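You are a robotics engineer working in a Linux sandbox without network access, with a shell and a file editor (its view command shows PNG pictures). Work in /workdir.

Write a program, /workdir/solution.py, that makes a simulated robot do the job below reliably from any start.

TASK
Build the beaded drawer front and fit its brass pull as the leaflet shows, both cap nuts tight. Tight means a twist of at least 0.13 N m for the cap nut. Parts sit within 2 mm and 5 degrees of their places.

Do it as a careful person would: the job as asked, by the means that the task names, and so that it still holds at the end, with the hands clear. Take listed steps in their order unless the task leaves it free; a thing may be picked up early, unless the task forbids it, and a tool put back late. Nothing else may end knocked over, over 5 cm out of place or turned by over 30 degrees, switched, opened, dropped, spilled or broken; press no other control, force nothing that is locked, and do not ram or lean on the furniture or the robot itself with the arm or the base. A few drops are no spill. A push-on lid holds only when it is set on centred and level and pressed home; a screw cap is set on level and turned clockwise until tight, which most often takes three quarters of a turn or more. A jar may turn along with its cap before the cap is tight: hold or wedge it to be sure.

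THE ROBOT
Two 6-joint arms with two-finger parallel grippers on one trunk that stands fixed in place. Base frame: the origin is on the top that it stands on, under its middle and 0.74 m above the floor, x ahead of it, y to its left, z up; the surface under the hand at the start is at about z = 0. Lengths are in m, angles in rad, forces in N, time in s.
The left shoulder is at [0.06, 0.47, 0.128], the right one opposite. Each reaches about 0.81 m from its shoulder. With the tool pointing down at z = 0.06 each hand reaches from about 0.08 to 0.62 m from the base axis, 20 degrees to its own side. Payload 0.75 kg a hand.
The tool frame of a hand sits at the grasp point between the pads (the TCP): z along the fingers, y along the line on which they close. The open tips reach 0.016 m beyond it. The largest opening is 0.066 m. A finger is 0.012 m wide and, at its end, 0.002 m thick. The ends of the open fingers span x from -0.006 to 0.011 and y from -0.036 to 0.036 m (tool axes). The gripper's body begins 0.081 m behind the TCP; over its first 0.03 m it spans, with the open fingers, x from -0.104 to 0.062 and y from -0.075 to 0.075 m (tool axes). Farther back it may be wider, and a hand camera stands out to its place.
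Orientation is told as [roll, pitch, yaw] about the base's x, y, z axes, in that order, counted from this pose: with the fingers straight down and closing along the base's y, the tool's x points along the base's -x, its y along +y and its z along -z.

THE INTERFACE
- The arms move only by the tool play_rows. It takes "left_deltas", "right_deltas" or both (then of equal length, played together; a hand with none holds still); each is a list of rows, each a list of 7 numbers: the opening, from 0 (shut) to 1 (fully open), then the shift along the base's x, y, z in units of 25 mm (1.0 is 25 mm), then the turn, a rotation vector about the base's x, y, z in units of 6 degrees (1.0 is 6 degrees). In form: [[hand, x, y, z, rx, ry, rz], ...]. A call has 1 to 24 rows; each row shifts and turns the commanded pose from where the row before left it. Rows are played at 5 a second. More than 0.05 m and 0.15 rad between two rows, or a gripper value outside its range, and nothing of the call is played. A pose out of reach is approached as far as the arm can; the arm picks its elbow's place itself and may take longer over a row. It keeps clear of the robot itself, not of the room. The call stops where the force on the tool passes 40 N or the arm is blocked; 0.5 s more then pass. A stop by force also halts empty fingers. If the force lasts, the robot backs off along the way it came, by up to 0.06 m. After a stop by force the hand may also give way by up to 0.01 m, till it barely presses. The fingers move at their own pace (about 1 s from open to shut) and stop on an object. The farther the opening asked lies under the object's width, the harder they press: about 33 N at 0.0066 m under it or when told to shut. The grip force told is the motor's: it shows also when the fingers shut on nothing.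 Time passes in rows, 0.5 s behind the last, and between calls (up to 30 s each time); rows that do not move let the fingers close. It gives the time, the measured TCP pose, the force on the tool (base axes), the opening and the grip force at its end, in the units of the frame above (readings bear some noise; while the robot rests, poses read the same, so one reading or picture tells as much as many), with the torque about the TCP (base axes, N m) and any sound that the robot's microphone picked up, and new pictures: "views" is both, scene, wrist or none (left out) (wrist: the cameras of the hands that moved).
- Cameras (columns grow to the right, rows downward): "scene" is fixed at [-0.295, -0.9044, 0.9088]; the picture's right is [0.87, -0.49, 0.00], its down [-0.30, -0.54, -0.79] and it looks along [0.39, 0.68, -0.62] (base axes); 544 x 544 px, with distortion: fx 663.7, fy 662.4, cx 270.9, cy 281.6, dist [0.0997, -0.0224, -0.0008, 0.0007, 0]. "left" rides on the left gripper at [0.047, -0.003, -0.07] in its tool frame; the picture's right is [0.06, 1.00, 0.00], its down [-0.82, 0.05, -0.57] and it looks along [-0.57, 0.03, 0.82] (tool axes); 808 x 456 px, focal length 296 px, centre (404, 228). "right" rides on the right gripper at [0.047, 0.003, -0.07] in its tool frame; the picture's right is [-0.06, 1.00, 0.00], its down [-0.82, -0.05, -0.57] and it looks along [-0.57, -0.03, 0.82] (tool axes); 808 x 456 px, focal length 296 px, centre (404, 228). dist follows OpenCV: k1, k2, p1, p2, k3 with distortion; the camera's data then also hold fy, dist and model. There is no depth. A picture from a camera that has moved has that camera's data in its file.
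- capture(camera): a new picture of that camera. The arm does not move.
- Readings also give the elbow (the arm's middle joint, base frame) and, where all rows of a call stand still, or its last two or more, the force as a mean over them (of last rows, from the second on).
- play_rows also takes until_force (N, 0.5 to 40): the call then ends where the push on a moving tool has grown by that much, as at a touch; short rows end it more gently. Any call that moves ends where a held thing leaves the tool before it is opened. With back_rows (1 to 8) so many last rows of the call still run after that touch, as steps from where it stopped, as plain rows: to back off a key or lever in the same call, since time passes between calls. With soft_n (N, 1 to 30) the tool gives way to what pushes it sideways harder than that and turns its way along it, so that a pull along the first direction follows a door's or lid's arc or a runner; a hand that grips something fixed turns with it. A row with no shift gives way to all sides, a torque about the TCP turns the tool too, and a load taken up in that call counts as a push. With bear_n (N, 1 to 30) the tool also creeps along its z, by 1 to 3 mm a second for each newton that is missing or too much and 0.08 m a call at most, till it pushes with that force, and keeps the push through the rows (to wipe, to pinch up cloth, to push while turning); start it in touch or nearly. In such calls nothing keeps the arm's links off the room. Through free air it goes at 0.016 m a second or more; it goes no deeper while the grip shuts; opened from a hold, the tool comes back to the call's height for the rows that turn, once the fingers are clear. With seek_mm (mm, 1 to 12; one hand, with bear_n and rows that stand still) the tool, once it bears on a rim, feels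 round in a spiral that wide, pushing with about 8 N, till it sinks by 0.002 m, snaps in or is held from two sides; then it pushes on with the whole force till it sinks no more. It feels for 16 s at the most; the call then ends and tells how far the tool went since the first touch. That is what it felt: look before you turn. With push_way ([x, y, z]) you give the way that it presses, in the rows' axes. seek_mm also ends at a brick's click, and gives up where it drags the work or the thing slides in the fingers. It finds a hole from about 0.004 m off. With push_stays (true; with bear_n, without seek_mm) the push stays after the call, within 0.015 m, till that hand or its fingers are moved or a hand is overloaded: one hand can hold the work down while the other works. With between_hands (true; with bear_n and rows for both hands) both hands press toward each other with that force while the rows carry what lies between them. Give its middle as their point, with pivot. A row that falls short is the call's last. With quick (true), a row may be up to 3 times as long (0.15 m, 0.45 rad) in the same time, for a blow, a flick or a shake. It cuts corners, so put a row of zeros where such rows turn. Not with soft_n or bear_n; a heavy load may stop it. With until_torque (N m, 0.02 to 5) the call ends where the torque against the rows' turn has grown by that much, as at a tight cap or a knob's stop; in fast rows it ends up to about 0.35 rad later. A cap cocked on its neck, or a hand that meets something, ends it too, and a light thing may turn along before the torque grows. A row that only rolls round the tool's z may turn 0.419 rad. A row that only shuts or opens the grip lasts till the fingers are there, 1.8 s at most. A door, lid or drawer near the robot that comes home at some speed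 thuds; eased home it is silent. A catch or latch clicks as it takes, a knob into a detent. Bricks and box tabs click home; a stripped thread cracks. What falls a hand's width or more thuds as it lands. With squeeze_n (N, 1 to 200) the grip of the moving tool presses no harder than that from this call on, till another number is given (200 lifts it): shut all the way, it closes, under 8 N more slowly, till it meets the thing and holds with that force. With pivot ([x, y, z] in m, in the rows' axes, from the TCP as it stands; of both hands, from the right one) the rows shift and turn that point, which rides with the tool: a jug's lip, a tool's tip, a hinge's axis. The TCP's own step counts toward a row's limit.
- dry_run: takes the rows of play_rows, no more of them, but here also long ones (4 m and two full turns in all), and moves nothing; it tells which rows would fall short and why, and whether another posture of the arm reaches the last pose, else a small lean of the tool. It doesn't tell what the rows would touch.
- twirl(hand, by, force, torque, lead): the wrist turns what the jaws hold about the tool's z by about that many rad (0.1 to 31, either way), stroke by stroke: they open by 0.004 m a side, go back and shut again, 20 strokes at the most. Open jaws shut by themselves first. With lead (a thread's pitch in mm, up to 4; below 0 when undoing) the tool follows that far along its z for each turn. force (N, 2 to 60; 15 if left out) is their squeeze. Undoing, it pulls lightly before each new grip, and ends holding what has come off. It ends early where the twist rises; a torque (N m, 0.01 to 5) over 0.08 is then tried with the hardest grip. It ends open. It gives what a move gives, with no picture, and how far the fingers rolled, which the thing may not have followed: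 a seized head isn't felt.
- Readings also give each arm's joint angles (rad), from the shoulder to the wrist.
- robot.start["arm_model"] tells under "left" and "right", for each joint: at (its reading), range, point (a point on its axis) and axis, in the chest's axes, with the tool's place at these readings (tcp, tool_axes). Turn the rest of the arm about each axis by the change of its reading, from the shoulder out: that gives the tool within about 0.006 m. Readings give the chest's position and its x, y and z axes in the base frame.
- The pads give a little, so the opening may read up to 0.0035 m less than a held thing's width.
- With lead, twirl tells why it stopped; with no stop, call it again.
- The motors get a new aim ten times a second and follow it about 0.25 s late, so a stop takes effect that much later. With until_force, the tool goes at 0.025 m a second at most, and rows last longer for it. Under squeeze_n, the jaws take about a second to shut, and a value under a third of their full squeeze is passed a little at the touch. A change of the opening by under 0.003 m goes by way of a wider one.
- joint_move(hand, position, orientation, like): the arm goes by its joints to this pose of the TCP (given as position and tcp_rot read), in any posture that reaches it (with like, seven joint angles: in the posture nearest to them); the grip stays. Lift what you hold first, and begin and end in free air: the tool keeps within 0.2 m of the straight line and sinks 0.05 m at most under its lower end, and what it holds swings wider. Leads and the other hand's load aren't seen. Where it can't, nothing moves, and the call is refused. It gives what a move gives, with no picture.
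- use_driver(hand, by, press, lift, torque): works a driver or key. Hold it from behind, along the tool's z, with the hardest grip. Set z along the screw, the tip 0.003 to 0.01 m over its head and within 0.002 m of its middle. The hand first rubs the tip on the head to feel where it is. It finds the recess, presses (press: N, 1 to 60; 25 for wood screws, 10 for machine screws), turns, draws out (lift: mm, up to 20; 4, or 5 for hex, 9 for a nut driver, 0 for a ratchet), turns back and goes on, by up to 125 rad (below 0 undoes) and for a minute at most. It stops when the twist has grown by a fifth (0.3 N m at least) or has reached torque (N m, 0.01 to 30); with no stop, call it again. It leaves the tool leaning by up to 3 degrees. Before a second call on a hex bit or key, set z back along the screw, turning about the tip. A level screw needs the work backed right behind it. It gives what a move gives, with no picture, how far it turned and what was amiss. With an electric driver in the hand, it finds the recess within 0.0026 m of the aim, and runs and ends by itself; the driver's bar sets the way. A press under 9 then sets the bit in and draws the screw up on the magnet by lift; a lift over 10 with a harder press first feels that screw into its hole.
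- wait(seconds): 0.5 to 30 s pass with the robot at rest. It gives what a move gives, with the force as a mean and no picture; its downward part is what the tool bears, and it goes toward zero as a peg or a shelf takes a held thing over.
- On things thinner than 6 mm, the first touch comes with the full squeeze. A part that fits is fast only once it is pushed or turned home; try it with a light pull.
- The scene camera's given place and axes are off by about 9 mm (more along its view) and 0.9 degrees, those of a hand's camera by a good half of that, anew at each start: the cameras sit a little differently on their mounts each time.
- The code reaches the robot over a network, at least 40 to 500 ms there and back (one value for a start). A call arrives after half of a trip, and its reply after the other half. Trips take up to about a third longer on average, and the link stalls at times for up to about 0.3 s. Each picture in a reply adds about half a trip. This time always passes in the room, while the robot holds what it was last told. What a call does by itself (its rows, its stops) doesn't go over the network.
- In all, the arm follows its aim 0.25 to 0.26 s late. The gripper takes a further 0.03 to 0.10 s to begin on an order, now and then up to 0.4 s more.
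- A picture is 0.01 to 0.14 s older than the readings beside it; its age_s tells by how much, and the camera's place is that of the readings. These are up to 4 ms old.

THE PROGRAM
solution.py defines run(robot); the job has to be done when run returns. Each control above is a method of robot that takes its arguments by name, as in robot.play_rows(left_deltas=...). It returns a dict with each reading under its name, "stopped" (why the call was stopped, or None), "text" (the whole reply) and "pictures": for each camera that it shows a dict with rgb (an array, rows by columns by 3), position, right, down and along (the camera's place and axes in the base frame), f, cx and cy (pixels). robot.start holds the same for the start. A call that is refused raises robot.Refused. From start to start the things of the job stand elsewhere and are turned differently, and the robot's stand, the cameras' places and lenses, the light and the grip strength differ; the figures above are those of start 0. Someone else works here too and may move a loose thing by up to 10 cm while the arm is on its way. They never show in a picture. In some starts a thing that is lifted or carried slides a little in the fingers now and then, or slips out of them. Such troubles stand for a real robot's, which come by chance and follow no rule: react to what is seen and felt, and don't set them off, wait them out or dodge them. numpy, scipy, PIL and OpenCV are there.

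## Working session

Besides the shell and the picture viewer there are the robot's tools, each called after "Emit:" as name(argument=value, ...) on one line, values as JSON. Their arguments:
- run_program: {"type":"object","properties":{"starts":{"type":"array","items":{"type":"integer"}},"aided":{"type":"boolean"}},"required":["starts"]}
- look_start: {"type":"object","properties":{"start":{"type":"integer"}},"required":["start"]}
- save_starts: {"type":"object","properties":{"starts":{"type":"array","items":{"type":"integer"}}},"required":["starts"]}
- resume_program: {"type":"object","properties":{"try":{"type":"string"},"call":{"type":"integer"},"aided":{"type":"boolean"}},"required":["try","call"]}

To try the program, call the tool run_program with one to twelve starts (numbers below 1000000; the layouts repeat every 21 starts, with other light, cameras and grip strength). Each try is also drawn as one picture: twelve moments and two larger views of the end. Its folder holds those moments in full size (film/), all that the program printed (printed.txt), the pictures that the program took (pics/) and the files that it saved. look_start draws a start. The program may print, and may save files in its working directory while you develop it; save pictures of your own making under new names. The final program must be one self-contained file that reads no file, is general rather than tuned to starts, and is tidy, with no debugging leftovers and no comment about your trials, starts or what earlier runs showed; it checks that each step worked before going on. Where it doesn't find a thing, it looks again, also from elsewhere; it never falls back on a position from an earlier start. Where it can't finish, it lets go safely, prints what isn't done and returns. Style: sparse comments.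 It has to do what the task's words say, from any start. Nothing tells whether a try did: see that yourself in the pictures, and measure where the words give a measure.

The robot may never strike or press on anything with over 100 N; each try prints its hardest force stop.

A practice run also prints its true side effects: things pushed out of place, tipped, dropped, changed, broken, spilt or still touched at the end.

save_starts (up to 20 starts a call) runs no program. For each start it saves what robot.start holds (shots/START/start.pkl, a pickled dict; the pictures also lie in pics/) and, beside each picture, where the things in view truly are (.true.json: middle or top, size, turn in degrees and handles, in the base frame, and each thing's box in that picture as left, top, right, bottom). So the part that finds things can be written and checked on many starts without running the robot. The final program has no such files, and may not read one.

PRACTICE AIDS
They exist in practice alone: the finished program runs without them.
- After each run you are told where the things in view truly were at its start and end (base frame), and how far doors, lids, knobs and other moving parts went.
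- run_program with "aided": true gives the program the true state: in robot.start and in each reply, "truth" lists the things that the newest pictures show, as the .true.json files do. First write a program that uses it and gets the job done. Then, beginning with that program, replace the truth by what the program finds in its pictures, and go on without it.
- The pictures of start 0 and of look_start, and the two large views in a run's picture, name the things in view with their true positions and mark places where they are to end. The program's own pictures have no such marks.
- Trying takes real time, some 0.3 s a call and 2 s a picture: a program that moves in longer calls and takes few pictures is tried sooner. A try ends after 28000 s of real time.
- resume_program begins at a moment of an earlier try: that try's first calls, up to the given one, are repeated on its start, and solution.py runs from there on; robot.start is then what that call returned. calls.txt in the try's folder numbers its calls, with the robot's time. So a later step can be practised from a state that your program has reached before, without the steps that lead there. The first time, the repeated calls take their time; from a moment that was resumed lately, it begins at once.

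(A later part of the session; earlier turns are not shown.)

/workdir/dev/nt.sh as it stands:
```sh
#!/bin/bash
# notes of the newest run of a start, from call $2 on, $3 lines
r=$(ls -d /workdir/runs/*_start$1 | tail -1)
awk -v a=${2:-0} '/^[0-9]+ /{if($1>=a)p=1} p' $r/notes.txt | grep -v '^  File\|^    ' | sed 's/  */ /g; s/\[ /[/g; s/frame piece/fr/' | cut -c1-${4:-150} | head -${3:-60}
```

Emit:
run_program(starts=[266,262,259,271,272,254,264,267,261,253,263,258])

```text
start 266: the program ran to its end; ended at 961 s after 469 calls; force stops 0; side effects: none; picture: runs/034_start266/film.png
truly, at the start (base frame, m): drawer front middle [0.294, 0.091, 0.031], turned -87.0 degrees; short frame piece middle [0.117, 0.183, 0.007], turned 120.0 degrees; long frame piece middle [0.346, 0.409, 0.013], turned -90.0 degrees; long bead middle [0.418, -0.205, 0.017], turned -90.0 degrees; short bead middle [0.338, -0.145, 0.017], turned -90.0 degrees; pull foot middle [0.151, -0.176, 0.01], turned 149.0 degrees; short frame piece middle [0.214, 0.416, 0.013], turned 82.0 degrees; long frame piece middle [0.416, 0.409, 0.013], turned -90.0 degrees; long bead middle [0.378, -0.205, 0.017], turned -90.0 degrees; short bead middle [0.338, -0.265, 0.017], turned -90.0 degrees; pull foot middle [0.537, -0.198, 0.01], turned 30.0 degrees; pull bar middle [0.28, -0.205, 0.017], turned -90.0 degrees; cap nut middle [0.212, -0.233, 0.013], turned -90.0 degrees; cap nut middle [0.212, -0.293, 0.013], turned -90.0 degrees; bead board middle [0.31, -0.205, 0.007], turned -90.0 degrees; drawer front leaflet middle [0.569, 0.144, 0.133], turned -89.0 degrees
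truly, at the end (base frame, m): drawer front middle [0.286, 0.094, 0.031], turned -88.0 degrees; short frame piece middle [0.282, 0.224, 0.019], turned -178.0 degrees; long frame piece middle [0.356, 0.096, 0.019], turned -88.0 degrees; long bead middle [0.241, 0.093, 0.023], turned -88.0 degrees; short bead middle [0.282, 0.199, 0.023], turned -178.0 degrees; pull foot middle [0.285, 0.142, 0.036], turned 91.0 degrees; short frame piece middle [0.29, -0.036, 0.019], turned 2.0 degrees; long frame piece middle [0.216, 0.092, 0.019], turned -88.0 degrees; long bead middle [0.332, 0.095, 0.023], turned 92.0 degrees; short bead middle [0.29, -0.011, 0.023], turned 2.0 degrees; pull foot middle [0.288, 0.046, 0.036], turned 92.0 degrees; pull bar middle [0.287, 0.094, 0.05], turned 91.0 degrees; cap nut middle [0.288, 0.046, 0.061], turned -11.0 degrees; cap nut middle [0.285, 0.142, 0.061], turned -147.0 degrees; blue pyjama top middle [0.274, -0.45, 0.029]; frame board middle [0.311, 0.409, 0.005], turned -90.0 degrees
Cap nut: the wrist holds 0.17 N m at rest.
Cap nut: the wrist holds 0.24 N m at rest.
Done.

start 262: the program ran to its end; ended at 1139 s after 559 calls; force stops 0; side effects: none; picture: runs/034_start262/film.png
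truly, at the start (base frame, m): drawer front middle [0.28, 0.095, 0.031], turned -90.0 degrees; short frame piece middle [0.062, 0.258, 0.007], turned 113.0 degrees; long frame piece middle [0.347, 0.399, 0.013], turned -90.0 degrees; long bead middle [0.418, -0.205, 0.017], turned -90.0 degrees; short bead middle [0.338, -0.145, 0.017], turned -90.0 degrees; pull foot middle [0.415, -0.051, 0.01], turned 122.0 degrees; short frame piece middle [0.277, 0.399, 0.013], turned -90.0 degrees; long frame piece middle [0.417, 0.399, 0.013], turned -90.0 degrees; long bead middle [0.378, -0.205, 0.017], turned -90.0 degrees; short bead middle [0.338, -0.265, 0.017], turned -90.0 degrees; pull foot middle [0.3, -0.308, 0.016], turned 19.0 degrees; pull bar middle [0.28, -0.205, 0.017], turned -90.0 degrees; cap nut middle [0.194, -0.237, 0.013], turned 13.0 degrees; cap nut middle [0.211, -0.284, 0.013], turned 32.0 degrees; bead board middle [0.31, -0.205, 0.007], turned -90.0 degrees; drawer front leaflet middle [0.575, 0.098, 0.133], turned -90.0 degrees
truly, at the end (base frame, m): drawer front middle [0.274, 0.092, 0.031], turned -91.0 degrees; short frame piece middle [0.271, -0.038, 0.019], turned -1.0 degrees; long frame piece middle [0.344, 0.091, 0.019], turned -91.0 degrees; long bead middle [0.229, 0.094, 0.023], turned -91.0 degrees; short bead middle [0.276, 0.197, 0.023], turned 179.0 degrees; pull foot middle [0.275, 0.141, 0.036], turned 179.0 degrees; short frame piece middle [0.277, 0.222, 0.019], turned -1.0 degrees; long frame piece middle [0.204, 0.094, 0.019], turned -91.0 degrees; long bead middle [0.319, 0.092, 0.023], turned 89.0 degrees; short bead middle [0.272, -0.013, 0.023], turned -1.0 degrees; pull foot middle [0.274, 0.045, 0.036], turned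 179.0 degrees; pull bar middle [0.274, 0.093, 0.05], turned 89.0 degrees; cap nut middle [0.273, 0.044, 0.061], turned 123.0 degrees; cap nut middle [0.275, 0.14, 0.061], turned -121.0 degrees; blue pyjama top middle [0.274, -0.45, 0.029]; frame board middle [0.312, 0.399, 0.005], turned -90.0 degrees
Trying again: the short bead does not sit right.
Cap nut: the wrist holds 0.10 N m at rest.
Cap nut: the wrist holds 0.16 N m at rest.
Done.

start 259: the program ran to its end; ended at 1180 s after 518 calls; force stops 0; side effects: none; picture: runs/034_start259/film.png
truly, at the start (base frame, m): drawer front middle [0.33, 0.095, 0.031], turned -90.0 degrees; short frame piece middle [0.243, 0.414, 0.013], turned -93.0 degrees; long frame piece middle [0.383, 0.406, 0.013], turned -93.0 degrees; long bead middle [0.468, -0.206, 0.017], turned -88.0 degrees; short bead middle [0.386, -0.149, 0.017], turned -88.0 degrees; pull foot middle [0.464, 0.108, 0.01], turned -174.0 degrees; short frame piece middle [0.313, 0.41, 0.013], turned -93.0 degrees; long frame piece middle [0.453, 0.402, 0.013], turned -93.0 degrees; long bead middle [0.428, -0.208, 0.017], turned -88.0 degrees; short bead middle [0.391, -0.269, 0.017], turned -88.0 degrees; pull foot middle [0.185, 0.12, 0.01], turned 60.0 degrees; pull bar middle [0.331, -0.212, 0.017], turned -88.0 degrees; cap nut middle [0.264, -0.242, 0.013], turned -88.0 degrees; cap nut middle [0.254, -0.3, 0.013], turned 47.0 degrees; bead board middle [0.361, -0.21, 0.007], turned -88.0 degrees; drawer front leaflet middle [0.627, 0.117, 0.133], turned -92.0 degrees
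truly, at the end (base frame, m): drawer front middle [0.321, 0.107, 0.031], turned -91.0 degrees; short frame piece middle [0.319, -0.023, 0.019], turned 179.0 degrees; long frame piece middle [0.391, 0.106, 0.019], turned 89.0 degrees; long bead middle [0.366, 0.108, 0.023], turned -91.0 degrees; short bead middle [0.318, 0.002, 0.023], turned 179.0 degrees; pull foot middle [0.32, 0.059, 0.036], turned -91.0 degrees; short frame piece middle [0.323, 0.237, 0.019], turned -1.0 degrees; long frame piece middle [0.251, 0.109, 0.019], turned -91.0 degrees; long bead middle [0.276, 0.108, 0.023], turned 89.0 degrees; short bead middle [0.322, 0.213, 0.023], turned -1.0 degrees; pull foot middle [0.322, 0.155, 0.036], turned -1.0 degrees; pull bar middle [0.32, 0.108, 0.05], turned 89.0 degrees; cap nut middle [0.321, 0.155, 0.061], turned -132.0 degrees; cap nut middle [0.32, 0.059, 0.061], turned -41.0 degrees; blue pyjama top middle [0.324, -0.45, 0.029]; frame board middle [0.349, 0.408, 0.005], turned -93.0 degrees
Cap nut: the wrist holds 0.15 N m at rest.
Cap nut: the wrist holds 0.09 N m at rest.
Done.

start 271: the program ran to its end; ended at 1221 s after 539 calls; force stops 0; side effects: none; picture: runs/034_start271/film.png
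truly, at the start (base frame, m): drawer front middle [0.33, -0.055, 0.031], turned -90.0 degrees; short frame piece middle [0.142, 0.303, 0.007], turned 109.0 degrees; long frame piece middle [0.395, 0.245, 0.013], turned -90.0 degrees; long bead middle [0.468, -0.355, 0.017], turned -90.0 degrees; short bead middle [0.388, -0.295, 0.017], turned -90.0 degrees; pull foot middle [0.182, -0.183, 0.01], turned 105.0 degrees; short frame piece middle [0.325, 0.245, 0.013], turned -90.0 degrees; long frame piece middle [0.465, 0.245, 0.013], turned -90.0 degrees; long bead middle [0.428, -0.355, 0.017], turned -90.0 degrees; short bead middle [0.388, -0.415, 0.017], turned -90.0 degrees; pull bar middle [0.33, -0.355, 0.017], turned -90.0 degrees; cap nut middle [0.262, -0.383, 0.013], turned -90.0 degrees; cap nut middle [0.262, -0.443, 0.013], turned -90.0 degrees; fingertip towel middle [0.454, 0.479, 0.019]; fingertip towel middle [0.28, 0.51, 0.023]; bead board middle [0.36, -0.355, 0.007], turned -90.0 degrees
truly, at the end (base frame, m): drawer front middle [0.322, -0.083, 0.031], turned -90.0 degrees; short frame piece middle [0.322, -0.213, 0.019], turned 180.0 degrees; long frame piece middle [0.392, -0.083, 0.019], turned 90.0 degrees; long bead middle [0.277, -0.084, 0.023], turned -90.0 degrees; short bead middle [0.322, 0.022, 0.023], turned 0.0 degrees; pull foot middle [0.322, -0.131, 0.036], turned 0.0 degrees; short frame piece middle [0.323, 0.047, 0.019], turned 180.0 degrees; long frame piece middle [0.252, -0.083, 0.019], turned 90.0 degrees; long bead middle [0.368, -0.082, 0.023], turned -90.0 degrees; short bead middle [0.323, -0.188, 0.023], turned 180.0 degrees; pull foot middle [0.323, -0.035, 0.036], turned 90.0 degrees; pull bar middle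 [0.322, -0.083, 0.05], turned -90.0 degrees; cap nut middle [0.322, -0.131, 0.061], turned 54.0 degrees; cap nut middle [0.323, -0.035, 0.061], turned 72.0 degrees; fingertip towel middle [0.28, 0.51, 0.023]; blue pyjama top middle [0.324, -0.6, 0.029]
Trying again: the short frame piece and its place are not both in sight.
Trying again: the short frame piece and its place are not both in sight.
Trying again: the long frame piece and its place are not both in sight.
Cap nut: the wrist holds 0.26 N m at rest.
Cap nut: the wrist holds 0.17 N m at rest.
Done.

start 272: the program ran to its end; ended at 1089 s after 496 calls; force stops 0; side effects: none; picture: runs/034_start272/film.png
truly, at the start (base frame, m): drawer front middle [0.335, -0.025, 0.031], turned -13.0 degrees; short frame piece middle [0.255, 0.245, 0.013], turned -90.0 degrees; long frame piece middle [0.395, 0.245, 0.013], turned -90.0 degrees; long bead middle [0.468, -0.355, 0.017], turned -90.0 degrees; short bead middle [0.388, -0.295, 0.017], turned -90.0 degrees; pull foot middle [0.622, -0.333, 0.01], turned 152.0 degrees; short frame piece middle [0.146, 0.26, 0.007], turned 85.0 degrees; long frame piece middle [0.465, 0.245, 0.013], turned -90.0 degrees; long bead middle [0.428, -0.355, 0.017], turned -90.0 degrees; short bead middle [0.388, -0.415, 0.017], turned -90.0 degrees; pull bar middle [0.33, -0.355, 0.017], turned -90.0 degrees; cap nut middle [0.262, -0.383, 0.013], turned -90.0 degrees; cap nut middle [0.262, -0.443, 0.013], turned -90.0 degrees; bead board middle [0.36, -0.355, 0.007], turned -90.0 degrees; frame board middle [0.36, 0.245, 0.005], turned -90.0 degrees; blue pyjama top middle [0.324, -0.6, 0.029]
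truly, at the end (base frame, m): drawer front middle [0.326, -0.035, 0.031], turned -14.0 degrees; short frame piece middle [0.2, -0.004, 0.019], turned -104.0 degrees; long frame piece middle [0.31, -0.103, 0.019], turned 166.0 degrees; long bead middle [0.317, -0.079, 0.023], turned -14.0 degrees; short bead middle [0.428, -0.061, 0.023], turned 76.0 degrees; pull foot middle [0.28, -0.023, 0.036], turned 75.0 degrees; short frame piece middle [0.453, -0.066, 0.019], turned 76.0 degrees; long frame piece middle [0.343, 0.033, 0.019], turned -14.0 degrees; long bead middle [0.337, 0.009, 0.023], turned -14.0 degrees; short bead middle [0.224, -0.011, 0.023], turned -104.0 degrees; pull foot middle [0.373, -0.046, 0.036], turned -15.0 degrees; pull bar middle [0.326, -0.035, 0.05], turned -14.0 degrees; cap nut middle [0.28, -0.023, 0.061], turned 75.0 degrees; cap nut middle [0.373, -0.046, 0.061], turned 55.0 degrees; fingertip towel middle [0.28, 0.51, 0.023]; blue pyjama top middle [0.324, -0.6, 0.029]
Cap nut: the wrist holds 0.19 N m at rest.
Cap nut: the wrist holds 0.18 N m at rest.
Done.

start 254: the program ran to its end; ended at 1661 s after 658 calls; force stops 0; side effects: none; picture: runs/034_start254/film.png
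truly, at the start (base frame, m): drawer front middle [0.335, 0.141, 0.031], turned -88.0 degrees; short frame piece middle [0.232, 0.455, 0.013], turned -95.0 degrees; long frame piece middle [0.372, 0.443, 0.013], turned -95.0 degrees; long bead middle [0.468, -0.155, 0.017], turned -90.0 degrees; short bead middle [0.388, -0.095, 0.017], turned -90.0 degrees; pull foot middle [0.199, 0.183, 0.01], turned -112.0 degrees; short frame piece middle [0.302, 0.449, 0.013], turned -95.0 degrees; long frame piece middle [0.442, 0.437, 0.013], turned -95.0 degrees; long bead middle [0.428, -0.155, 0.017], turned -90.0 degrees; short bead middle [0.388, -0.215, 0.017], turned -90.0 degrees; pull foot middle [0.105, -0.174, 0.01], turned -109.0 degrees; pull bar middle [0.33, -0.155, 0.017], turned -90.0 degrees; cap nut middle [0.278, -0.197, 0.013], turned -128.0 degrees; cap nut middle [0.29, -0.24, 0.013], turned -26.0 degrees; bead board middle [0.36, -0.155, 0.007], turned -90.0 degrees; drawer front leaflet middle [0.646, 0.108, 0.133], turned -93.0 degrees
truly, at the end (base frame, m): drawer front middle [0.317, 0.18, 0.031], turned -96.0 degrees; short frame piece middle [0.304, 0.051, 0.019], turned 174.0 degrees; long frame piece middle [0.387, 0.173, 0.019], turned 84.0 degrees; long bead middle [0.362, 0.177, 0.023], turned -96.0 degrees; short bead middle [0.327, 0.285, 0.023], turned 175.0 degrees; pull foot middle [0.321, 0.229, 0.036], turned -96.0 degrees; short frame piece middle [0.33, 0.31, 0.019], turned 174.0 degrees; long frame piece middle [0.247, 0.187, 0.019], turned 84.0 degrees; long bead middle [0.272, 0.186, 0.023], turned -96.0 degrees; short bead middle [0.307, 0.076, 0.023], turned -6.0 degrees; pull foot middle [0.312, 0.132, 0.036], turned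 174.0 degrees; pull bar middle [0.317, 0.181, 0.05], turned -96.0 degrees; cap nut middle [0.312, 0.133, 0.061], turned 28.0 degrees; cap nut middle [0.322, 0.228, 0.061], turned -173.0 degrees; blue pyjama top middle [0.324, -0.4, 0.029]; frame board middle [0.337, 0.455, 0.005], turned -95.0 degrees
Trying again: the long frame piece is not where it was.
Trying again: the long bead does not sit right.
Trying again: stopped in row 2 (left hand): the held thing left the tool; the commanded pose is now the measured one.
Trying again: the long bead is not seen in the hand.
Trying again: the long bead is not seen in the hand.
Trying again: the long bead and its place are not both in sight.
Cap nut: the wrist holds 0.16 N m at rest.
Cap nut: the wrist holds 0.13 N m at rest.
Done.

start 264: the program ran to its end; ended at 1331 s after 545 calls; force stops 0; side effects: none; picture: runs/034_start264/film.png
truly, at the start (base frame, m): drawer front middle [0.346, 0.093, 0.031], turned -91.0 degrees; short frame piece middle [0.285, 0.383, 0.013], turned 102.0 degrees; long frame piece middle [0.395, 0.395, 0.013], turned -90.0 degrees; long bead middle [0.468, -0.205, 0.017], turned -90.0 degrees; short bead middle [0.388, -0.145, 0.017], turned -90.0 degrees; pull foot middle [0.218, 0.041, 0.01], turned 156.0 degrees; short frame piece middle [0.575, 0.407, 0.007], turned -120.0 degrees; long frame piece middle [0.465, 0.395, 0.013], turned -90.0 degrees; long bead middle [0.428, -0.205, 0.017], turned -90.0 degrees; short bead middle [0.388, -0.265, 0.017], turned -90.0 degrees; pull foot middle [0.112, -0.081, 0.01], turned -108.0 degrees; pull bar middle [0.33, -0.205, 0.017], turned -90.0 degrees; cap nut middle [0.262, -0.233, 0.013], turned -90.0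 degrees; cap nut middle [0.246, -0.29, 0.013], turned 165.0 degrees; bead board middle [0.36, -0.205, 0.007], turned -90.0 degrees; blue pyjama top middle [0.324, -0.45, 0.029]
truly, at the end (base frame, m): drawer front middle [0.333, 0.113, 0.031], turned -92.0 degrees; short frame piece middle [0.339, 0.243, 0.019], turned 178.0 degrees; long frame piece middle [0.403, 0.11, 0.019], turned 88.0 degrees; long bead middle [0.378, 0.111, 0.023], turned -92.0 degrees; short bead middle [0.329, 0.008, 0.023], turned -2.0 degrees; pull foot middle [0.335, 0.161, 0.036], turned 177.0 degrees; short frame piece middle [0.327, -0.017, 0.019], turned 178.0 degrees; long frame piece middle [0.263, 0.116, 0.019], turned -92.0 degrees; long bead middle [0.287, 0.114, 0.023], turned 88.0 degrees; short bead middle [0.336, 0.218, 0.023], turned -2.0 degrees; pull foot middle [0.33, 0.065, 0.036], turned 177.0 degrees; pull bar middle [0.333, 0.113, 0.05], turned 87.0 degrees; cap nut middle [0.335, 0.161, 0.061], turned 127.0 degrees; cap nut middle [0.331, 0.065, 0.061], turned 24.0 degrees; blue pyjama top middle [0.324, -0.45, 0.029]; frame board middle [0.36, 0.395, 0.005], turned -90.0 degrees
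Trying again: the short frame piece is not where it was.
Cap nut: the wrist holds 0.18 N m at rest.
Cap nut: the wrist holds 0.21 N m at rest.
Done.

start 267: the program ran to its end; ended at 2279 s after 989 calls; force stops 7, the hardest at 40 N; side effects: none; picture: runs/034_start267/film.png
truly, at the start (base frame, m): drawer front middle [0.291, 0.133, 0.031], turned -162.0 degrees; short frame piece middle [0.237, 0.446, 0.013], turned -87.0 degrees; long frame piece middle [0.376, 0.454, 0.013], turned -87.0 degrees; long bead middle [0.466, -0.169, 0.017], turned -92.0 degrees; short bead middle [0.389, -0.106, 0.017], turned -92.0 degrees; pull foot middle [0.106, -0.091, 0.01], turned -121.0 degrees; short frame piece middle [0.307, 0.45, 0.013], turned -87.0 degrees; long frame piece middle [0.446, 0.458, 0.013], turned -87.0 degrees; long bead middle [0.426, -0.167, 0.017], turned -92.0 degrees; short bead middle [0.384, -0.226, 0.017], turned -92.0 degrees; pull foot middle [0.139, -0.161, 0.01], turned 178.0 degrees; pull bar middle [0.328, -0.163, 0.017], turned -92.0 degrees; cap nut middle [0.259, -0.188, 0.013], turned -92.0 degrees; cap nut middle [0.257, -0.248, 0.013], turned -92.0 degrees; bead board middle [0.358, -0.164, 0.007], turned -92.0 degrees; drawer front leaflet middle [0.644, 0.211, 0.133], turned -96.0 degrees
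truly, at the end (base frame, m): drawer front middle [0.29, 0.136, 0.031], turned -161.0 degrees; short frame piece middle [0.167, 0.093, 0.019], turned -71.0 degrees; long frame piece middle [0.267, 0.202, 0.019], turned 20.0 degrees; long bead middle [0.305, 0.093, 0.023], turned -161.0 degrees; short bead middle [0.389, 0.172, 0.023], turned 109.0 degrees; pull foot middle [0.335, 0.152, 0.036], turned 110.0 degrees; short frame piece middle [0.413, 0.179, 0.019], turned -70.0 degrees; long frame piece middle [0.314, 0.069, 0.019], turned -161.0 degrees; long bead middle [0.274, 0.178, 0.023], turned -160.0 degrees; short bead middle [0.192, 0.1, 0.023], turned 109.0 degrees; pull foot middle [0.245, 0.119, 0.036], turned 19.0 degrees; pull bar middle [0.291, 0.136, 0.05], turned 19.0 degrees; cap nut middle [0.336, 0.151, 0.061], turned 109.0 degrees; cap nut middle [0.132, -0.196, 0.007], turned -152.0 degrees; blue pyjama top middle [0.324, -0.4, 0.029]; frame board middle [0.342, 0.452, 0.005], turned -87.0 degrees
truly, parts that move: teal mailer right front ear turns from 90 (shut) to 0 (open) degrees: -0 at the start, -0 to -0 on the way, -0 at the end; teal mailer front wall turns from 90 (shut) to 0 (open) degrees: 0 at the start, 0 to 0 on the way, 0 at the end
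Trying again: the short frame piece does not go in.
Trying again: the short frame piece does not go in.
Trying again: the short frame piece does not go in.
Trying again: the short frame piece does not go in.
Trying again: the long bead does not sit right.
Cap nut: the wrist holds 0.17 N m at rest.
Trying again: stopped in row 11 (left hand): the held thing left the tool; the commanded pose is now the measured one.
Trying again: the cap nut does not come to rest.
Trying again: the cap nut does not come to rest.
Trying again: the cap nut does not come to rest.
Trying again: the cap nut does not come to rest.
Trying again: stopped in row 5 (right hand): the force on the tool passed its limit at 40 N (the readings are from after the stop); the commanded pose is now the measured one.
Trying again: stopped in row 5 (right hand): the force on the tool passed its limit at 40 N (the readings are from after the stop); the commanded pose is now the measured one.
Trying again: stopped in row 6 (right hand): the force on the tool passed its limit at 40 N (the readings are from after the stop); the commanded pose is now the measured one.
Trying again: stopped in row 2 (right hand): the force on the tool passed its limit at 40 N (the readings are from after the stop); the commanded pose is now the measured one.
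Trying again: stopped in row 6 (right hand): the force on the tool passed its limit at 40 N (the readings are from after the stop); the commanded pose is now the measured one.
Trying again: stopped in row 3 (right hand): the force on the tool passed its limit at 40 N (the readings are from after the stop); the commanded pose is now the measured one.
Trying again: stopped in row 5 (right hand): the force on the tool passed its limit at 40 N (the readings are from after the stop); the commanded pose is now the measured one.
Not done: 1 x cap nut not fitted.

start 261: the program ran to its end; ended at 1235 s after 520 calls; force stops 0; side effects: none; picture: runs/034_start261/film.png
truly, at the start (base frame, m): drawer front middle [0.33, 0.145, 0.031], turned -90.0 degrees; short frame piece middle [0.246, 0.446, 0.013], turned -91.0 degrees; long frame piece middle [0.386, 0.443, 0.013], turned -91.0 degrees; long bead middle [0.468, -0.155, 0.017], turned -90.0 degrees; short bead middle [0.388, -0.095, 0.017], turned -90.0 degrees; pull foot middle [0.202, -0.047, 0.01], turned 89.0 degrees; short frame piece middle [0.316, 0.444, 0.013], turned -91.0 degrees; long frame piece middle [0.456, 0.441, 0.013], turned -91.0 degrees; long bead middle [0.428, -0.155, 0.017], turned -90.0 degrees; short bead middle [0.388, -0.215, 0.017], turned -90.0 degrees; pull foot middle [0.093, -0.108, 0.01], turned -170.0 degrees; pull bar middle [0.33, -0.155, 0.017], turned -90.0 degrees; cap nut middle [0.262, -0.183, 0.013], turned -90.0 degrees; cap nut middle [0.262, -0.243, 0.013], turned -90.0 degrees; bead board middle [0.36, -0.155, 0.007], turned -90.0 degrees; blue pyjama top middle [0.324, -0.4, 0.029]
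truly, at the end (base frame, m): drawer front middle [0.328, 0.155, 0.031], turned -91.0 degrees; short frame piece middle [0.326, 0.025, 0.019], turned 179.0 degrees; long frame piece middle [0.257, 0.156, 0.019], turned -91.0 degrees; long bead middle [0.373, 0.154, 0.023], turned -91.0 degrees; short bead middle [0.329, 0.26, 0.023], turned 179.0 degrees; pull foot middle [0.328, 0.203, 0.036], turned -91.0 degrees; short frame piece middle [0.329, 0.285, 0.019], turned -1.0 degrees; long frame piece middle [0.398, 0.154, 0.019], turned -91.0 degrees; long bead middle [0.282, 0.157, 0.023], turned -91.0 degrees; short bead middle [0.327, 0.05, 0.023], turned -1.0 degrees; pull foot middle [0.327, 0.108, 0.036], turned -91.0 degrees; pull bar middle [0.327, 0.155, 0.05], turned 89.0 degrees; cap nut middle [0.328, 0.203, 0.061], turned -49.0 degrees; cap nut middle [0.327, 0.107, 0.061], turned -164.0 degrees; blue pyjama top middle [0.324, -0.4, 0.029]; frame board middle [0.351, 0.443, 0.005], turned -91.0 degrees
Trying again: the short bead does not sit right.
Cap nut: the wrist holds 0.18 N m at rest.
Cap nut: the wrist holds 0.23 N m at rest.
Done.

start 253: the program ran to its end; ended at 1013 s after 465 calls; force stops 0; side effects: none; picture: runs/034_start253/film.png
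truly, at the start (base frame, m): drawer front middle [0.347, -0.041, 0.031], turned -178.0 degrees; short frame piece middle [0.251, 0.258, 0.013], turned -88.0 degrees; long frame piece middle [0.391, 0.263, 0.013], turned -88.0 degrees; long bead middle [0.454, -0.374, 0.017], turned -93.0 degrees; short bead middle [0.378, -0.309, 0.017], turned -93.0 degrees; pull foot middle [0.253, -0.173, 0.01], turned -52.0 degrees; short frame piece middle [0.073, 0.225, 0.007], turned -117.0 degrees; long frame piece middle [0.461, 0.266, 0.013], turned -88.0 degrees; long bead middle [0.414, -0.371, 0.017], turned -93.0 degrees; short bead middle [0.37, -0.429, 0.017], turned -93.0 degrees; pull foot middle [0.448, -0.192, 0.01], turned -72.0 degrees; pull bar middle [0.316, -0.366, 0.017], turned -93.0 degrees; cap nut middle [0.26, -0.405, 0.013], turned -117.0 degrees; cap nut middle [0.243, -0.449, 0.013], turned -93.0 degrees; fingertip towel middle [0.454, 0.479, 0.019]; fingertip towel middle [0.28, 0.51, 0.023]
truly, at the end (base frame, m): drawer front middle [0.33, -0.059, 0.031], turned -180.0 degrees; short frame piece middle [0.199, -0.06, 0.019], turned -90.0 degrees; long frame piece middle [0.33, -0.13, 0.019], turned -180.0 degrees; long bead middle [0.329, -0.105, 0.023], turned 0.0 degrees; short bead middle [0.435, -0.06, 0.023], turned 90.0 degrees; pull foot middle [0.378, -0.059, 0.036], turned -180.0 degrees; short frame piece middle [0.46, -0.059, 0.019], turned 90.0 degrees; long frame piece middle [0.33, 0.011, 0.019], turned 0.0 degrees; long bead middle [0.329, -0.014, 0.023], turned 0.0 degrees; short bead middle [0.225, -0.059, 0.023], turned -90.0 degrees; pull foot middle [0.282, -0.06, 0.036], turned -180.0 degrees; pull bar middle [0.329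, -0.059, 0.05], turned 0.0 degrees; cap nut middle [0.282, -0.059, 0.061], turned 25.0 degrees; cap nut middle [0.378, -0.059, 0.061], turned 56.0 degrees; fingertip towel middle [0.28, 0.51, 0.023]; blue pyjama top middle [0.324, -0.6, 0.029]
Cap nut: the wrist holds 0.20 N m at rest.
Cap nut: the wrist holds 0.24 N m at rest.
Done.

start 263: the program ran to its end; ended at 1066 s after 483 calls; force stops 0; side effects: none; picture: runs/034_start263/film.png
truly, at the start (base frame, m): drawer front middle [0.324, 0.016, 0.031], turned -3.0 degrees; short frame piece middle [0.141, 0.291, 0.007], turned -91.0 degrees; long frame piece middle [0.395, 0.295, 0.013], turned -90.0 degrees; long bead middle [0.474, -0.301, 0.017], turned -90.0 degrees; short bead middle [0.393, -0.241, 0.017], turned -90.0 degrees; pull foot middle [0.134, -0.088, 0.01], turned -27.0 degrees; short frame piece middle [0.325, 0.295, 0.013], turned -90.0 degrees; long frame piece middle [0.465, 0.295, 0.013], turned -90.0 degrees; long bead middle [0.434, -0.301, 0.017], turned -90.0 degrees; short bead middle [0.394, -0.361, 0.017], turned -90.0 degrees; pull foot middle [0.364, -0.395, 0.016], turned 20.0 degrees; pull bar middle [0.336, -0.301, 0.017], turned -90.0 degrees; cap nut middle [0.268, -0.329, 0.013], turned -90.0 degrees; cap nut middle [0.268, -0.389, 0.013], turned -90.0 degrees; bead board middle [0.366, -0.301, 0.007], turned -90.0 degrees; frame board middle [0.36, 0.295, 0.005], turned -90.0 degrees
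truly, at the end (base frame, m): drawer front middle [0.313, -0.002, 0.031], turned -4.0 degrees; short frame piece middle [0.442, -0.01, 0.019], turned 86.0 degrees; long frame piece middle [0.308, -0.071, 0.019], turned 176.0 degrees; long bead middle [0.31, -0.047, 0.023], turned 176.0 degrees; short bead middle [0.207, 0.005, 0.023], turned -94.0 degrees; pull foot middle [0.36, -0.005, 0.036], turned 86.0 degrees; short frame piece middle [0.183, 0.007, 0.019], turned -94.0 degrees; long frame piece middle [0.318, 0.068, 0.019], turned 176.0 degrees; long bead middle [0.315, 0.043, 0.023], turned -4.0 degrees; short bead middle [0.418, -0.008, 0.023], turned 86.0 degrees; pull foot middle [0.265, 0.001, 0.036], turned 176.0 degrees; pull bar middle [0.313, -0.002, 0.05], turned -4.0 degrees; cap nut middle [0.265, 0.002, 0.061], turned 30.0 degrees; cap nut middle [0.361, -0.005, 0.061], turned 71.0 degrees; blue pyjama top middle [0.324, -0.55, 0.029]; fingertip towel middle [0.28, 0.56, 0.023]
Trying again: the long frame piece is not where it was.
Cap nut: the wrist holds 0.14 N m at rest.
Cap nut: the wrist holds 0.19 N m at rest.
Done.

start 258: the program ran to its end; ended at 1894 s after 757 calls; force stops 0; side effects: none; picture: runs/034_start258/film.png
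truly, at the start (base frame, m): drawer front middle [0.337, -0.052, 0.031], turned -86.0 degrees; short frame piece middle [0.139, 0.237, 0.007], turned 77.0 degrees; long frame piece middle [0.395, 0.245, 0.013], turned -90.0 degrees; long bead middle [0.449, -0.365, 0.017], turned -89.0 degrees; short bead middle [0.367, -0.307, 0.017], turned -89.0 degrees; pull foot middle [0.168, -0.096, 0.01], turned 77.0 degrees; short frame piece middle [0.325, 0.245, 0.013], turned -90.0 degrees; long frame piece middle [0.465, 0.245, 0.013], turned -90.0 degrees; long bead middle [0.409, -0.366, 0.017], turned -89.0 degrees; short bead middle [0.37, -0.427, 0.017], turned -89.0 degrees; pull foot middle [0.175, 0.022, 0.01], turned -155.0 degrees; pull bar middle [0.311, -0.368, 0.017], turned -89.0 degrees; cap nut middle [0.243, -0.398, 0.013], turned -89.0 degrees; cap nut middle [0.245, -0.458, 0.013], turned -89.0 degrees; fingertip towel middle [0.454, 0.479, 0.019]; bead board middle [0.341, -0.368, 0.007], turned -89.0 degrees
truly, at the end (base frame, m): drawer front middle [0.317, -0.05, 0.031], turned -84.0 degrees; short frame piece middle [0.33, -0.179, 0.019], turned -174.0 degrees; long frame piece middle [0.387, -0.043, 0.019], turned 96.0 degrees; long bead middle [0.272, -0.056, 0.023], turned -84.0 degrees; short bead middle [0.328, -0.155, 0.023], turned -174.0 degrees; pull foot middle [0.322, -0.097, 0.036], turned -174.0 degrees; short frame piece middle [0.303, 0.079, 0.019], turned -174.0 degrees; long frame piece middle [0.247, -0.057, 0.019], turned -84.0 degrees; long bead middle [0.362, -0.045, 0.023], turned 96.0 degrees; short bead middle [0.307, 0.055, 0.023], turned 6.0 degrees; pull foot middle [0.312, -0.002, 0.036], turned 5.0 degrees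; pull bar middle [0.317, -0.05, 0.05], turned -84.0 degrees; cap nut middle [0.322, -0.098, 0.061], turned 18.0 degrees; cap nut middle [0.312, -0.002, 0.061], turned 57.0 degrees; fingertip towel middle [0.28, 0.51, 0.023]; blue pyjama top middle [0.324, -0.6, 0.029]
Trying again: the short bead is not where it was.
Trying again: the grip missed the short bead.
Trying again: the grip missed the short bead.
Trying again: the grip missed the short bead.
Trying again: the grip missed the short bead.
Trying again: the grip missed the short bead.
Trying again: the grip missed the short bead.
Trying again: the short bead and its place are not both in sight.
Cap nut: the wrist holds 0.13 N m at rest.
Trying again: the cap nut has slipped from the fingers.
Cap nut: the wrist holds 0.18 N m at rest.
Done.
```

```bash
cd /workdir; cp -r src src_v034; python dev/sm.py 034 | cut -c1-900
```

```text
S253  27:SFL 46:SFL 71:LFL 90:LFL> 108:LFR 132:LBR 154:LBRa 179:SBR 199:SBR 218:ftR 240:ftR 260:barR 286:nutR(9 [20. 10. 18.] F 33) 370:nutR(10 [ 7. 24. 13. 18.] F 33) | 463 t 1003 cpu 92
S254  29:SFL 55:SFL 79:LFL 98:LFL[101 LF is not where it was]{e0 0.89} 122:LFL 144:LBR[170 LB does not sit right] 179:LBL[189 held thing left tool]{e0 0.90} 211:LBL[220 LB is not seen in hand][229 LB is not seen in hand]>{e0 0.90} 255:LBL{round False 30.8}[265 LB in sight]a 287:LBR 315:SBR 338:SBL 361:ftL 377:ftR 401:barL+ 437:nutR> 455:nutL(11 [12. 16. 12.  8. 10.] F 25) 545:nutR> 563:nutL(11 [12. 13.  8.  9. 10.] F 25) | 656 t 1651 cpu 115
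S258  27:SFL 44:SFR 70:LFL 87:LFL 106:LBRa 137:LBRaaa 172:SBR 192:SBL[196 SB is not where it was]{e0 0.74} 219:SBL[229 grip missed SB]{e0 0.87} 250:SBL[260 grip missed SB]{e0 0.86} 281:SBL[290 grip missed SB]{e0 0.82} 311:SBL[320 grip missed SB]{e0 0.62}{e0 0.82} 350:SBL[360 grip missed SB]{e0 0.84} 381:SBL[391 grip missed SB]{e0 0.61}{survey} 446:SBR[457 SB in sight] 475:ftR 500:ftL 523:barR 547:nutR(11 [ 6.5 11.  13.  13.   7. ] F 30) 630:nutR[716 nut has slipped from fingers](3 [18.5 16.5 13.5] F 31) | 755 t 1884 cpu 154
S259  29:SFL 53:SFL 74:LFL 95:LFL 121:LBRaaa 151:LBR 171:SBR 192:SBR> 206:SBL 227:ftL 247:ftL 268:barR 293:nutR> 309:nutL(11 [11.5  9.  15.5  6.5  8.5] F 20) 404:nutR> 422:nutL(11 [7. 8. 8. 7. 9.] F 20) | 516 t 1169 cpu 97
S261  29:SFL 55:SFL 74:LFL 92:LFL 112:LBR 135:LBR 162:SBR[189 SB does not sit right] 198:SBL 223:SBL 248:ftL 272:ftL 291:barR 313:nutR> 331:nutL(11 [ 7. 12. 11. 18. 17.] F 33) 415:nutR> 433:nutL(9 [23. 13. 11.] F 33) | 518 t 1224 cpu 94
S262  27:SFL+ 60:SFL 84:LFL 105:LFL 127:LBR 153:LBR 180:SBR 199:SBL[226 SB does not sit right] 235:SBL 255:ftR 279:ftL 304:barR+ 334:nutR+(11 [ 8.  7.  9. 10. 10.] F 22) 439:nutR> 458:nutL(11 [12. 14. 14. 14. 16.] F 22) | 557 t 1128 cpu 94
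S263  27:SFL 44:SFL 64:LFL 83:LFL[86 LF is not where it was]{e0 0.88} 108:LFL 128:LBR 156:LBRaaa 185:SBR 205:SBR 226:ftR 249:ftR 274:barR 293:nutR(10 [ 6.5  9.  14.  14.  13. ] F 33) 380:nutR(10 [10. 16. 17. 19.] F 33) | 481 t 1055 cpu 92
S264  27:SFL[31 SF is not where it was]{e0 0.87} 54:SFL 72:SFL 97:LFL 118:LFL 140:LBRaaa 171:LBR 196:SBR 220:SBR> 235:SBL 259:ftL 277:ftL 301:barR 321:nutR> 338:nutL(11 [13. 10. 18.  9. 10.] F 26) 433:nutR> 455:nutL(9 [21.5 17.5 16.5] F 26) | 543 t 1320 cpu 103
S266  29:SFL 55:SFL 82:LFL 104:LFL 127:LBR 151:LBRaaa 181:SBR 201:SBL 226:ftR 244:ftR 261:barR 279:nutR(11 [ 7. 15. 14. 15. 17.] F 30) 369:nutR> 386:nutL(9 [20.5 16.5 24.5] F 30) | 467 t 950 cpu 86
S267  29:SFL+++[75 SF does not go in]++++[118 SF does not go in]>{e0 0.80} 148:SFL+++[197 SF does not go in]++++[244 SF does not go in]>{e0 0.80} 275:SFL+++ 321:SFL 341:LFL 362:LFL 385:LBR[418 LB does not sit right] 427:LBL 449:LBR> 472:LBLa 499:SBR 526:SBL 552:ftL 578:ftR 599:barL 626:nutR> 645:nutL(11 [16.5 13.5 10.5 12.5  7.5] F 34) 733:nutR> 753:nutL[767 held thing left tool]{e2 0.88} 788:nutR[808 nut does not come to rest][826 nut does not come to rest]>[841 nut does not come to rest]>[860 nut does not come to rest]>[878 force on tool passed its limit a]>[895 force on tool passed its limit a]>[907 force on tool passed its limit a]>[923 force on tool passed its limit a]>[935 force on tool passed its limit a]>[950 force on tool passed its limit a]>[967 force on tool passed its limit a]> | 988 t 2273 cpu 149
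S271  27:SFL[40 SF in sight][49 SF in sight]>{e0 0.53} 80:SFL{survey} 127:SFR 152:LFL 176:LFL[190 LF in sight] 209:LBR 233:LBRa 260:SBR 282:SBR 302:ftR 322:ftR 345:barR 363:nutR(10 [10. 17. 18. 26.] F 33) 442:nutR(11 [12. 11. 14. 17. 12.] F 33) | 537 t 1211 cpu 116
S272  27:SFL 46:SFL> 65:SFR 89:LFL+ 123:LFL 145:LBRa 171:LBR 194:SBR 219:SBR 244:ftR 271:ftR 294:barR 313:nutR(11 [19. 11.  9. 19. 11.] F 27) 403:nutR(9 [17. 16. 18.] F 27) | 494 t 1078 cpu 99
```

```bash
cd /workdir && dev/nt.sh 267 753 110 170; cat dev/show.py
```

```text
753 t 1798 cpu 118 -----
753 pick cap nut left cost 0.0 [185.7 27.9 27.6] tilt 0 x -3 
 grasp [-0.2 -0. -0.1 0.2 -1.5 -0. ]
765 put True [240.2 120.7 54.1] w 19.6
767 STOP play_rows stopped in row 11 (left hand): the held thing left the tool; the commanded pose is now the measured one
767 TROUBLE stopped in row 11 (left hand): the held thing left the tool; the commanded pose is now the measured one 
776 t 1848 cpu 119 -----
 examine cap nut 2 0.88 [198.7 98.8 25.8] lean 18
788 pick cap nut right cost 4.8 [198.7 98.8 25.8] tilt -25 x 0 TOPPLED
 grasp [-0.1 -0. 1.7 -0.5 0.4 -0.3]
801 put True [369.6 -134.2 10. ] w 18.5
 look 0.72 0.89 [1. 0.3 2. ]
 look 0.75 0.69 [1.1 0.3 1.7]
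 down [-2.2 4.5 7.2]
808 TROUBLE the cap nut does not come to rest 
816 t 1957 cpu 125 -----
816 put True [268.9 -129.4 10.1] w 18.5
 look 0.63 0.00 [0.8 0.2 -1.2]
 look 0.65 0.00 [0.8 0.2 -1.5]
 down [3.2 2.6 8.4]
826 TROUBLE the cap nut does not come to rest 
834 t 1998 cpu 126 -----
834 put False [183.3 36.5 26.5] w 18.5
 look 0.67 0.86 [0.3 0.2 -2.1]
 look 0.73 0.70 [0.4 0.2 -1.7]
841 GUARD play_rows right hand out of reach, approached as far as the arm can: row 5 (row 5: the arm would meet the robot's body; 
 down [-0.4 4.5 8.1]
841 TROUBLE the cap nut does not come to rest 
849 t 2032 cpu 128 -----
849 put False [139.7 158.9 26.2] w 18.5
 look 0.69 0.98 [0.3 0.2 -1.9]
 look 0.70 0.92 [0.3 0.2 -2.3]
 down [1.1 7.4 8.2]
860 TROUBLE the cap nut does not come to rest 
868 t 2073 cpu 131 -----
868 put False [349.3 -191. 0. ] w 18.5
 look 0.71 0.00 [0.2 0.2 -1.6]
 look 0.73 0.00 [0.1 0.2 -1.5]
878 STOP play_rows stopped in row 5 (right hand): the force on the tool passed its limit at 40 N (the readings are from after the stop); the commanded pose is now the mea
878 TROUBLE stopped in row 5 (right hand): the force on the tool passed its limit at 40 N (the readings are from after the stop); the commanded pose is now the measured o
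886 t 2106 cpu 133 -----
886 put False [349.3 -191. 0. ] w 18.3
 look 0.77 0.00 [0.2 0.1 -1.1]
 look 0.71 0.00 [0.3 0.1 -1.1]
895 STOP play_rows stopped in row 5 (right hand): the force on the tool passed its limit at 40 N (the readings are from after the stop); the commanded pose is now the mea
895 TROUBLE stopped in row 5 (right hand): the force on the tool passed its limit at 40 N (the readings are from after the stop); the commanded pose is now the measured o
903 t 2132 cpu 135 -----
903 put False [349.3 -191. 0. ] w 18.5
 look 0.71 0.00 [0.4 0.1 -0.9]
 look 0.73 0.00 [0.4 0.1 -0.7]
907 STOP play_rows stopped in row 6 (right hand): the force on the tool passed its limit at 40 N (the readings are from after the stop); the commanded pose is now the mea
907 TROUBLE stopped in row 6 (right hand): the force on the tool passed its limit at 40 N (the readings are from after the stop); the commanded pose is now the measured o
915 t 2151 cpu 138 -----
915 put False [349.3 -191. 0. ] w 18.5
 look 0.66 0.00 [0.3 0.1 -1.9]
 look 0.57 0.00 [0.2 0.1 -2. ]
923 STOP play_rows stopped in row 2 (right hand): the force on the tool passed its limit at 40 N (the readings are from after the stop); the commanded pose is now the mea
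923 TROUBLE stopped in row 2 (right hand): the force on the tool passed its limit at 40 N (the readings are from after the stop); the commanded pose is now the measured o
931 t 2176 cpu 140 -----
931 put False [349.3 -191. 0. ] w 18.3
 look 0.68 0.00 [0.4 0.1 -2.3]
 look 0.66 0.00 [0.3 0.1 -2.2]
935 STOP play_rows stopped in row 6 (right hand): the force on the tool passed its limit at 40 N (the readings are from after the stop); the commanded pose is now the mea
935 TROUBLE stopped in row 6 (right hand): the force on the tool passed its limit at 40 N (the readings are from after the stop); the commanded pose is now the measured o
943 t 2195 cpu 142 -----
943 put False [349.3 -191. 0. ] w 18.3
 look 0.74 0.00 [1. 0.1 0.4]
 look 0.88 0.00 [1.3 0.1 2.1]
950 STOP play_rows stopped in row 3 (right hand): the force on the tool passed its limit at 40 N (the readings are from after the stop); the commanded pose is now the mea
950 TROUBLE stopped in row 3 (right hand): the force on the tool passed its limit at 40 N (the readings are from after the stop); the commanded pose is now the measured o
958 t 2220 cpu 145 -----
958 put False [285.5 -160.7 0. ] w 18.7
 look 1.00 0.00 [2.8 0.1 2.7]
 look 0.98 0.00 [2.8 0.1 3. ]
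967 STOP play_rows stopped in row 5 (right hand): the force on the tool passed its limit at 40 N (the readings are from after the stop); the commanded pose is now the mea
967 TROUBLE stopped in row 5 (right hand): the force on the tool passed its limit at 40 N (the readings are from after the stop); the commanded pose is now the measured o
975 t 2246 cpu 147 -----
975 put False [128. -195.6 0. ] w 18.4
 look 0.89 0.00 [2. 0.1 6. ]
 look 0.84 0.00 [1.9 0.1 6.2]
 down [-0.1 0.2 -2.8]
988 t 2273 cpu 149 -----
exec(open('/workdir/dev/off.py').read())
run=getrun(sys.argv[1]); L=loadpk(run,False); F=loadfits(run)
opt=dict(a.split('=') for a in sys.argv[2:] if '=' in a); want=[]
for a in sys.argv[2:]:
    if '=' not in a: want+=list(range(int(a.split('-')[0]),int(a.split('-')[-1])+1))
ims=[]; sc=float(opt.get('s',.6)); x0,x1,y0,y1=map(int,opt.get('c','0,808,0,456').split(','))
for n in sorted({f['n'] for f in F}&set(want)):
    fs=[f for f in F if f['n']==n]; v=viewof(L,fs[0]); z=max(1,sc); img=cv2.resize(v.rgb[...,::-1],None,fx=z,fy=z,interpolation=cv2.INTER_CUBIC); txt=str(n)
    for f in fs:
        if 'raw' not in opt: overlay(v,v.rgb,[(mkshape(f['shape']),f['T']@expand(f['step']))],[(mkshape(s),U) for s,U in f['scene']],z,(0,255,0) if f['good'] else (0,0,255),img)
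        txt+=' %s %.0f/%.2f'%(''.join(w[0] for w in f['kind'].split()),f['seen'],f['support'])
    img=img[int(y0*z):int(y1*z),int(x0*z):int(x1*z)].copy()
    cv2.putText(img,txt,(5,img.shape[0]-8),0,.8,(255,255,0),2); ims.append(img)
mont(ims,min(len(ims),int(opt.get('n',3))),'/workdir/tmp/a.png',min(1,sc))
```

```bash
cd /workdir && export OMP_NUM_THREADS=1; python dev/show.py 267 784-806 820-824 s=1 n=4 c=230,580,120,456
```

```text
(no output)
```

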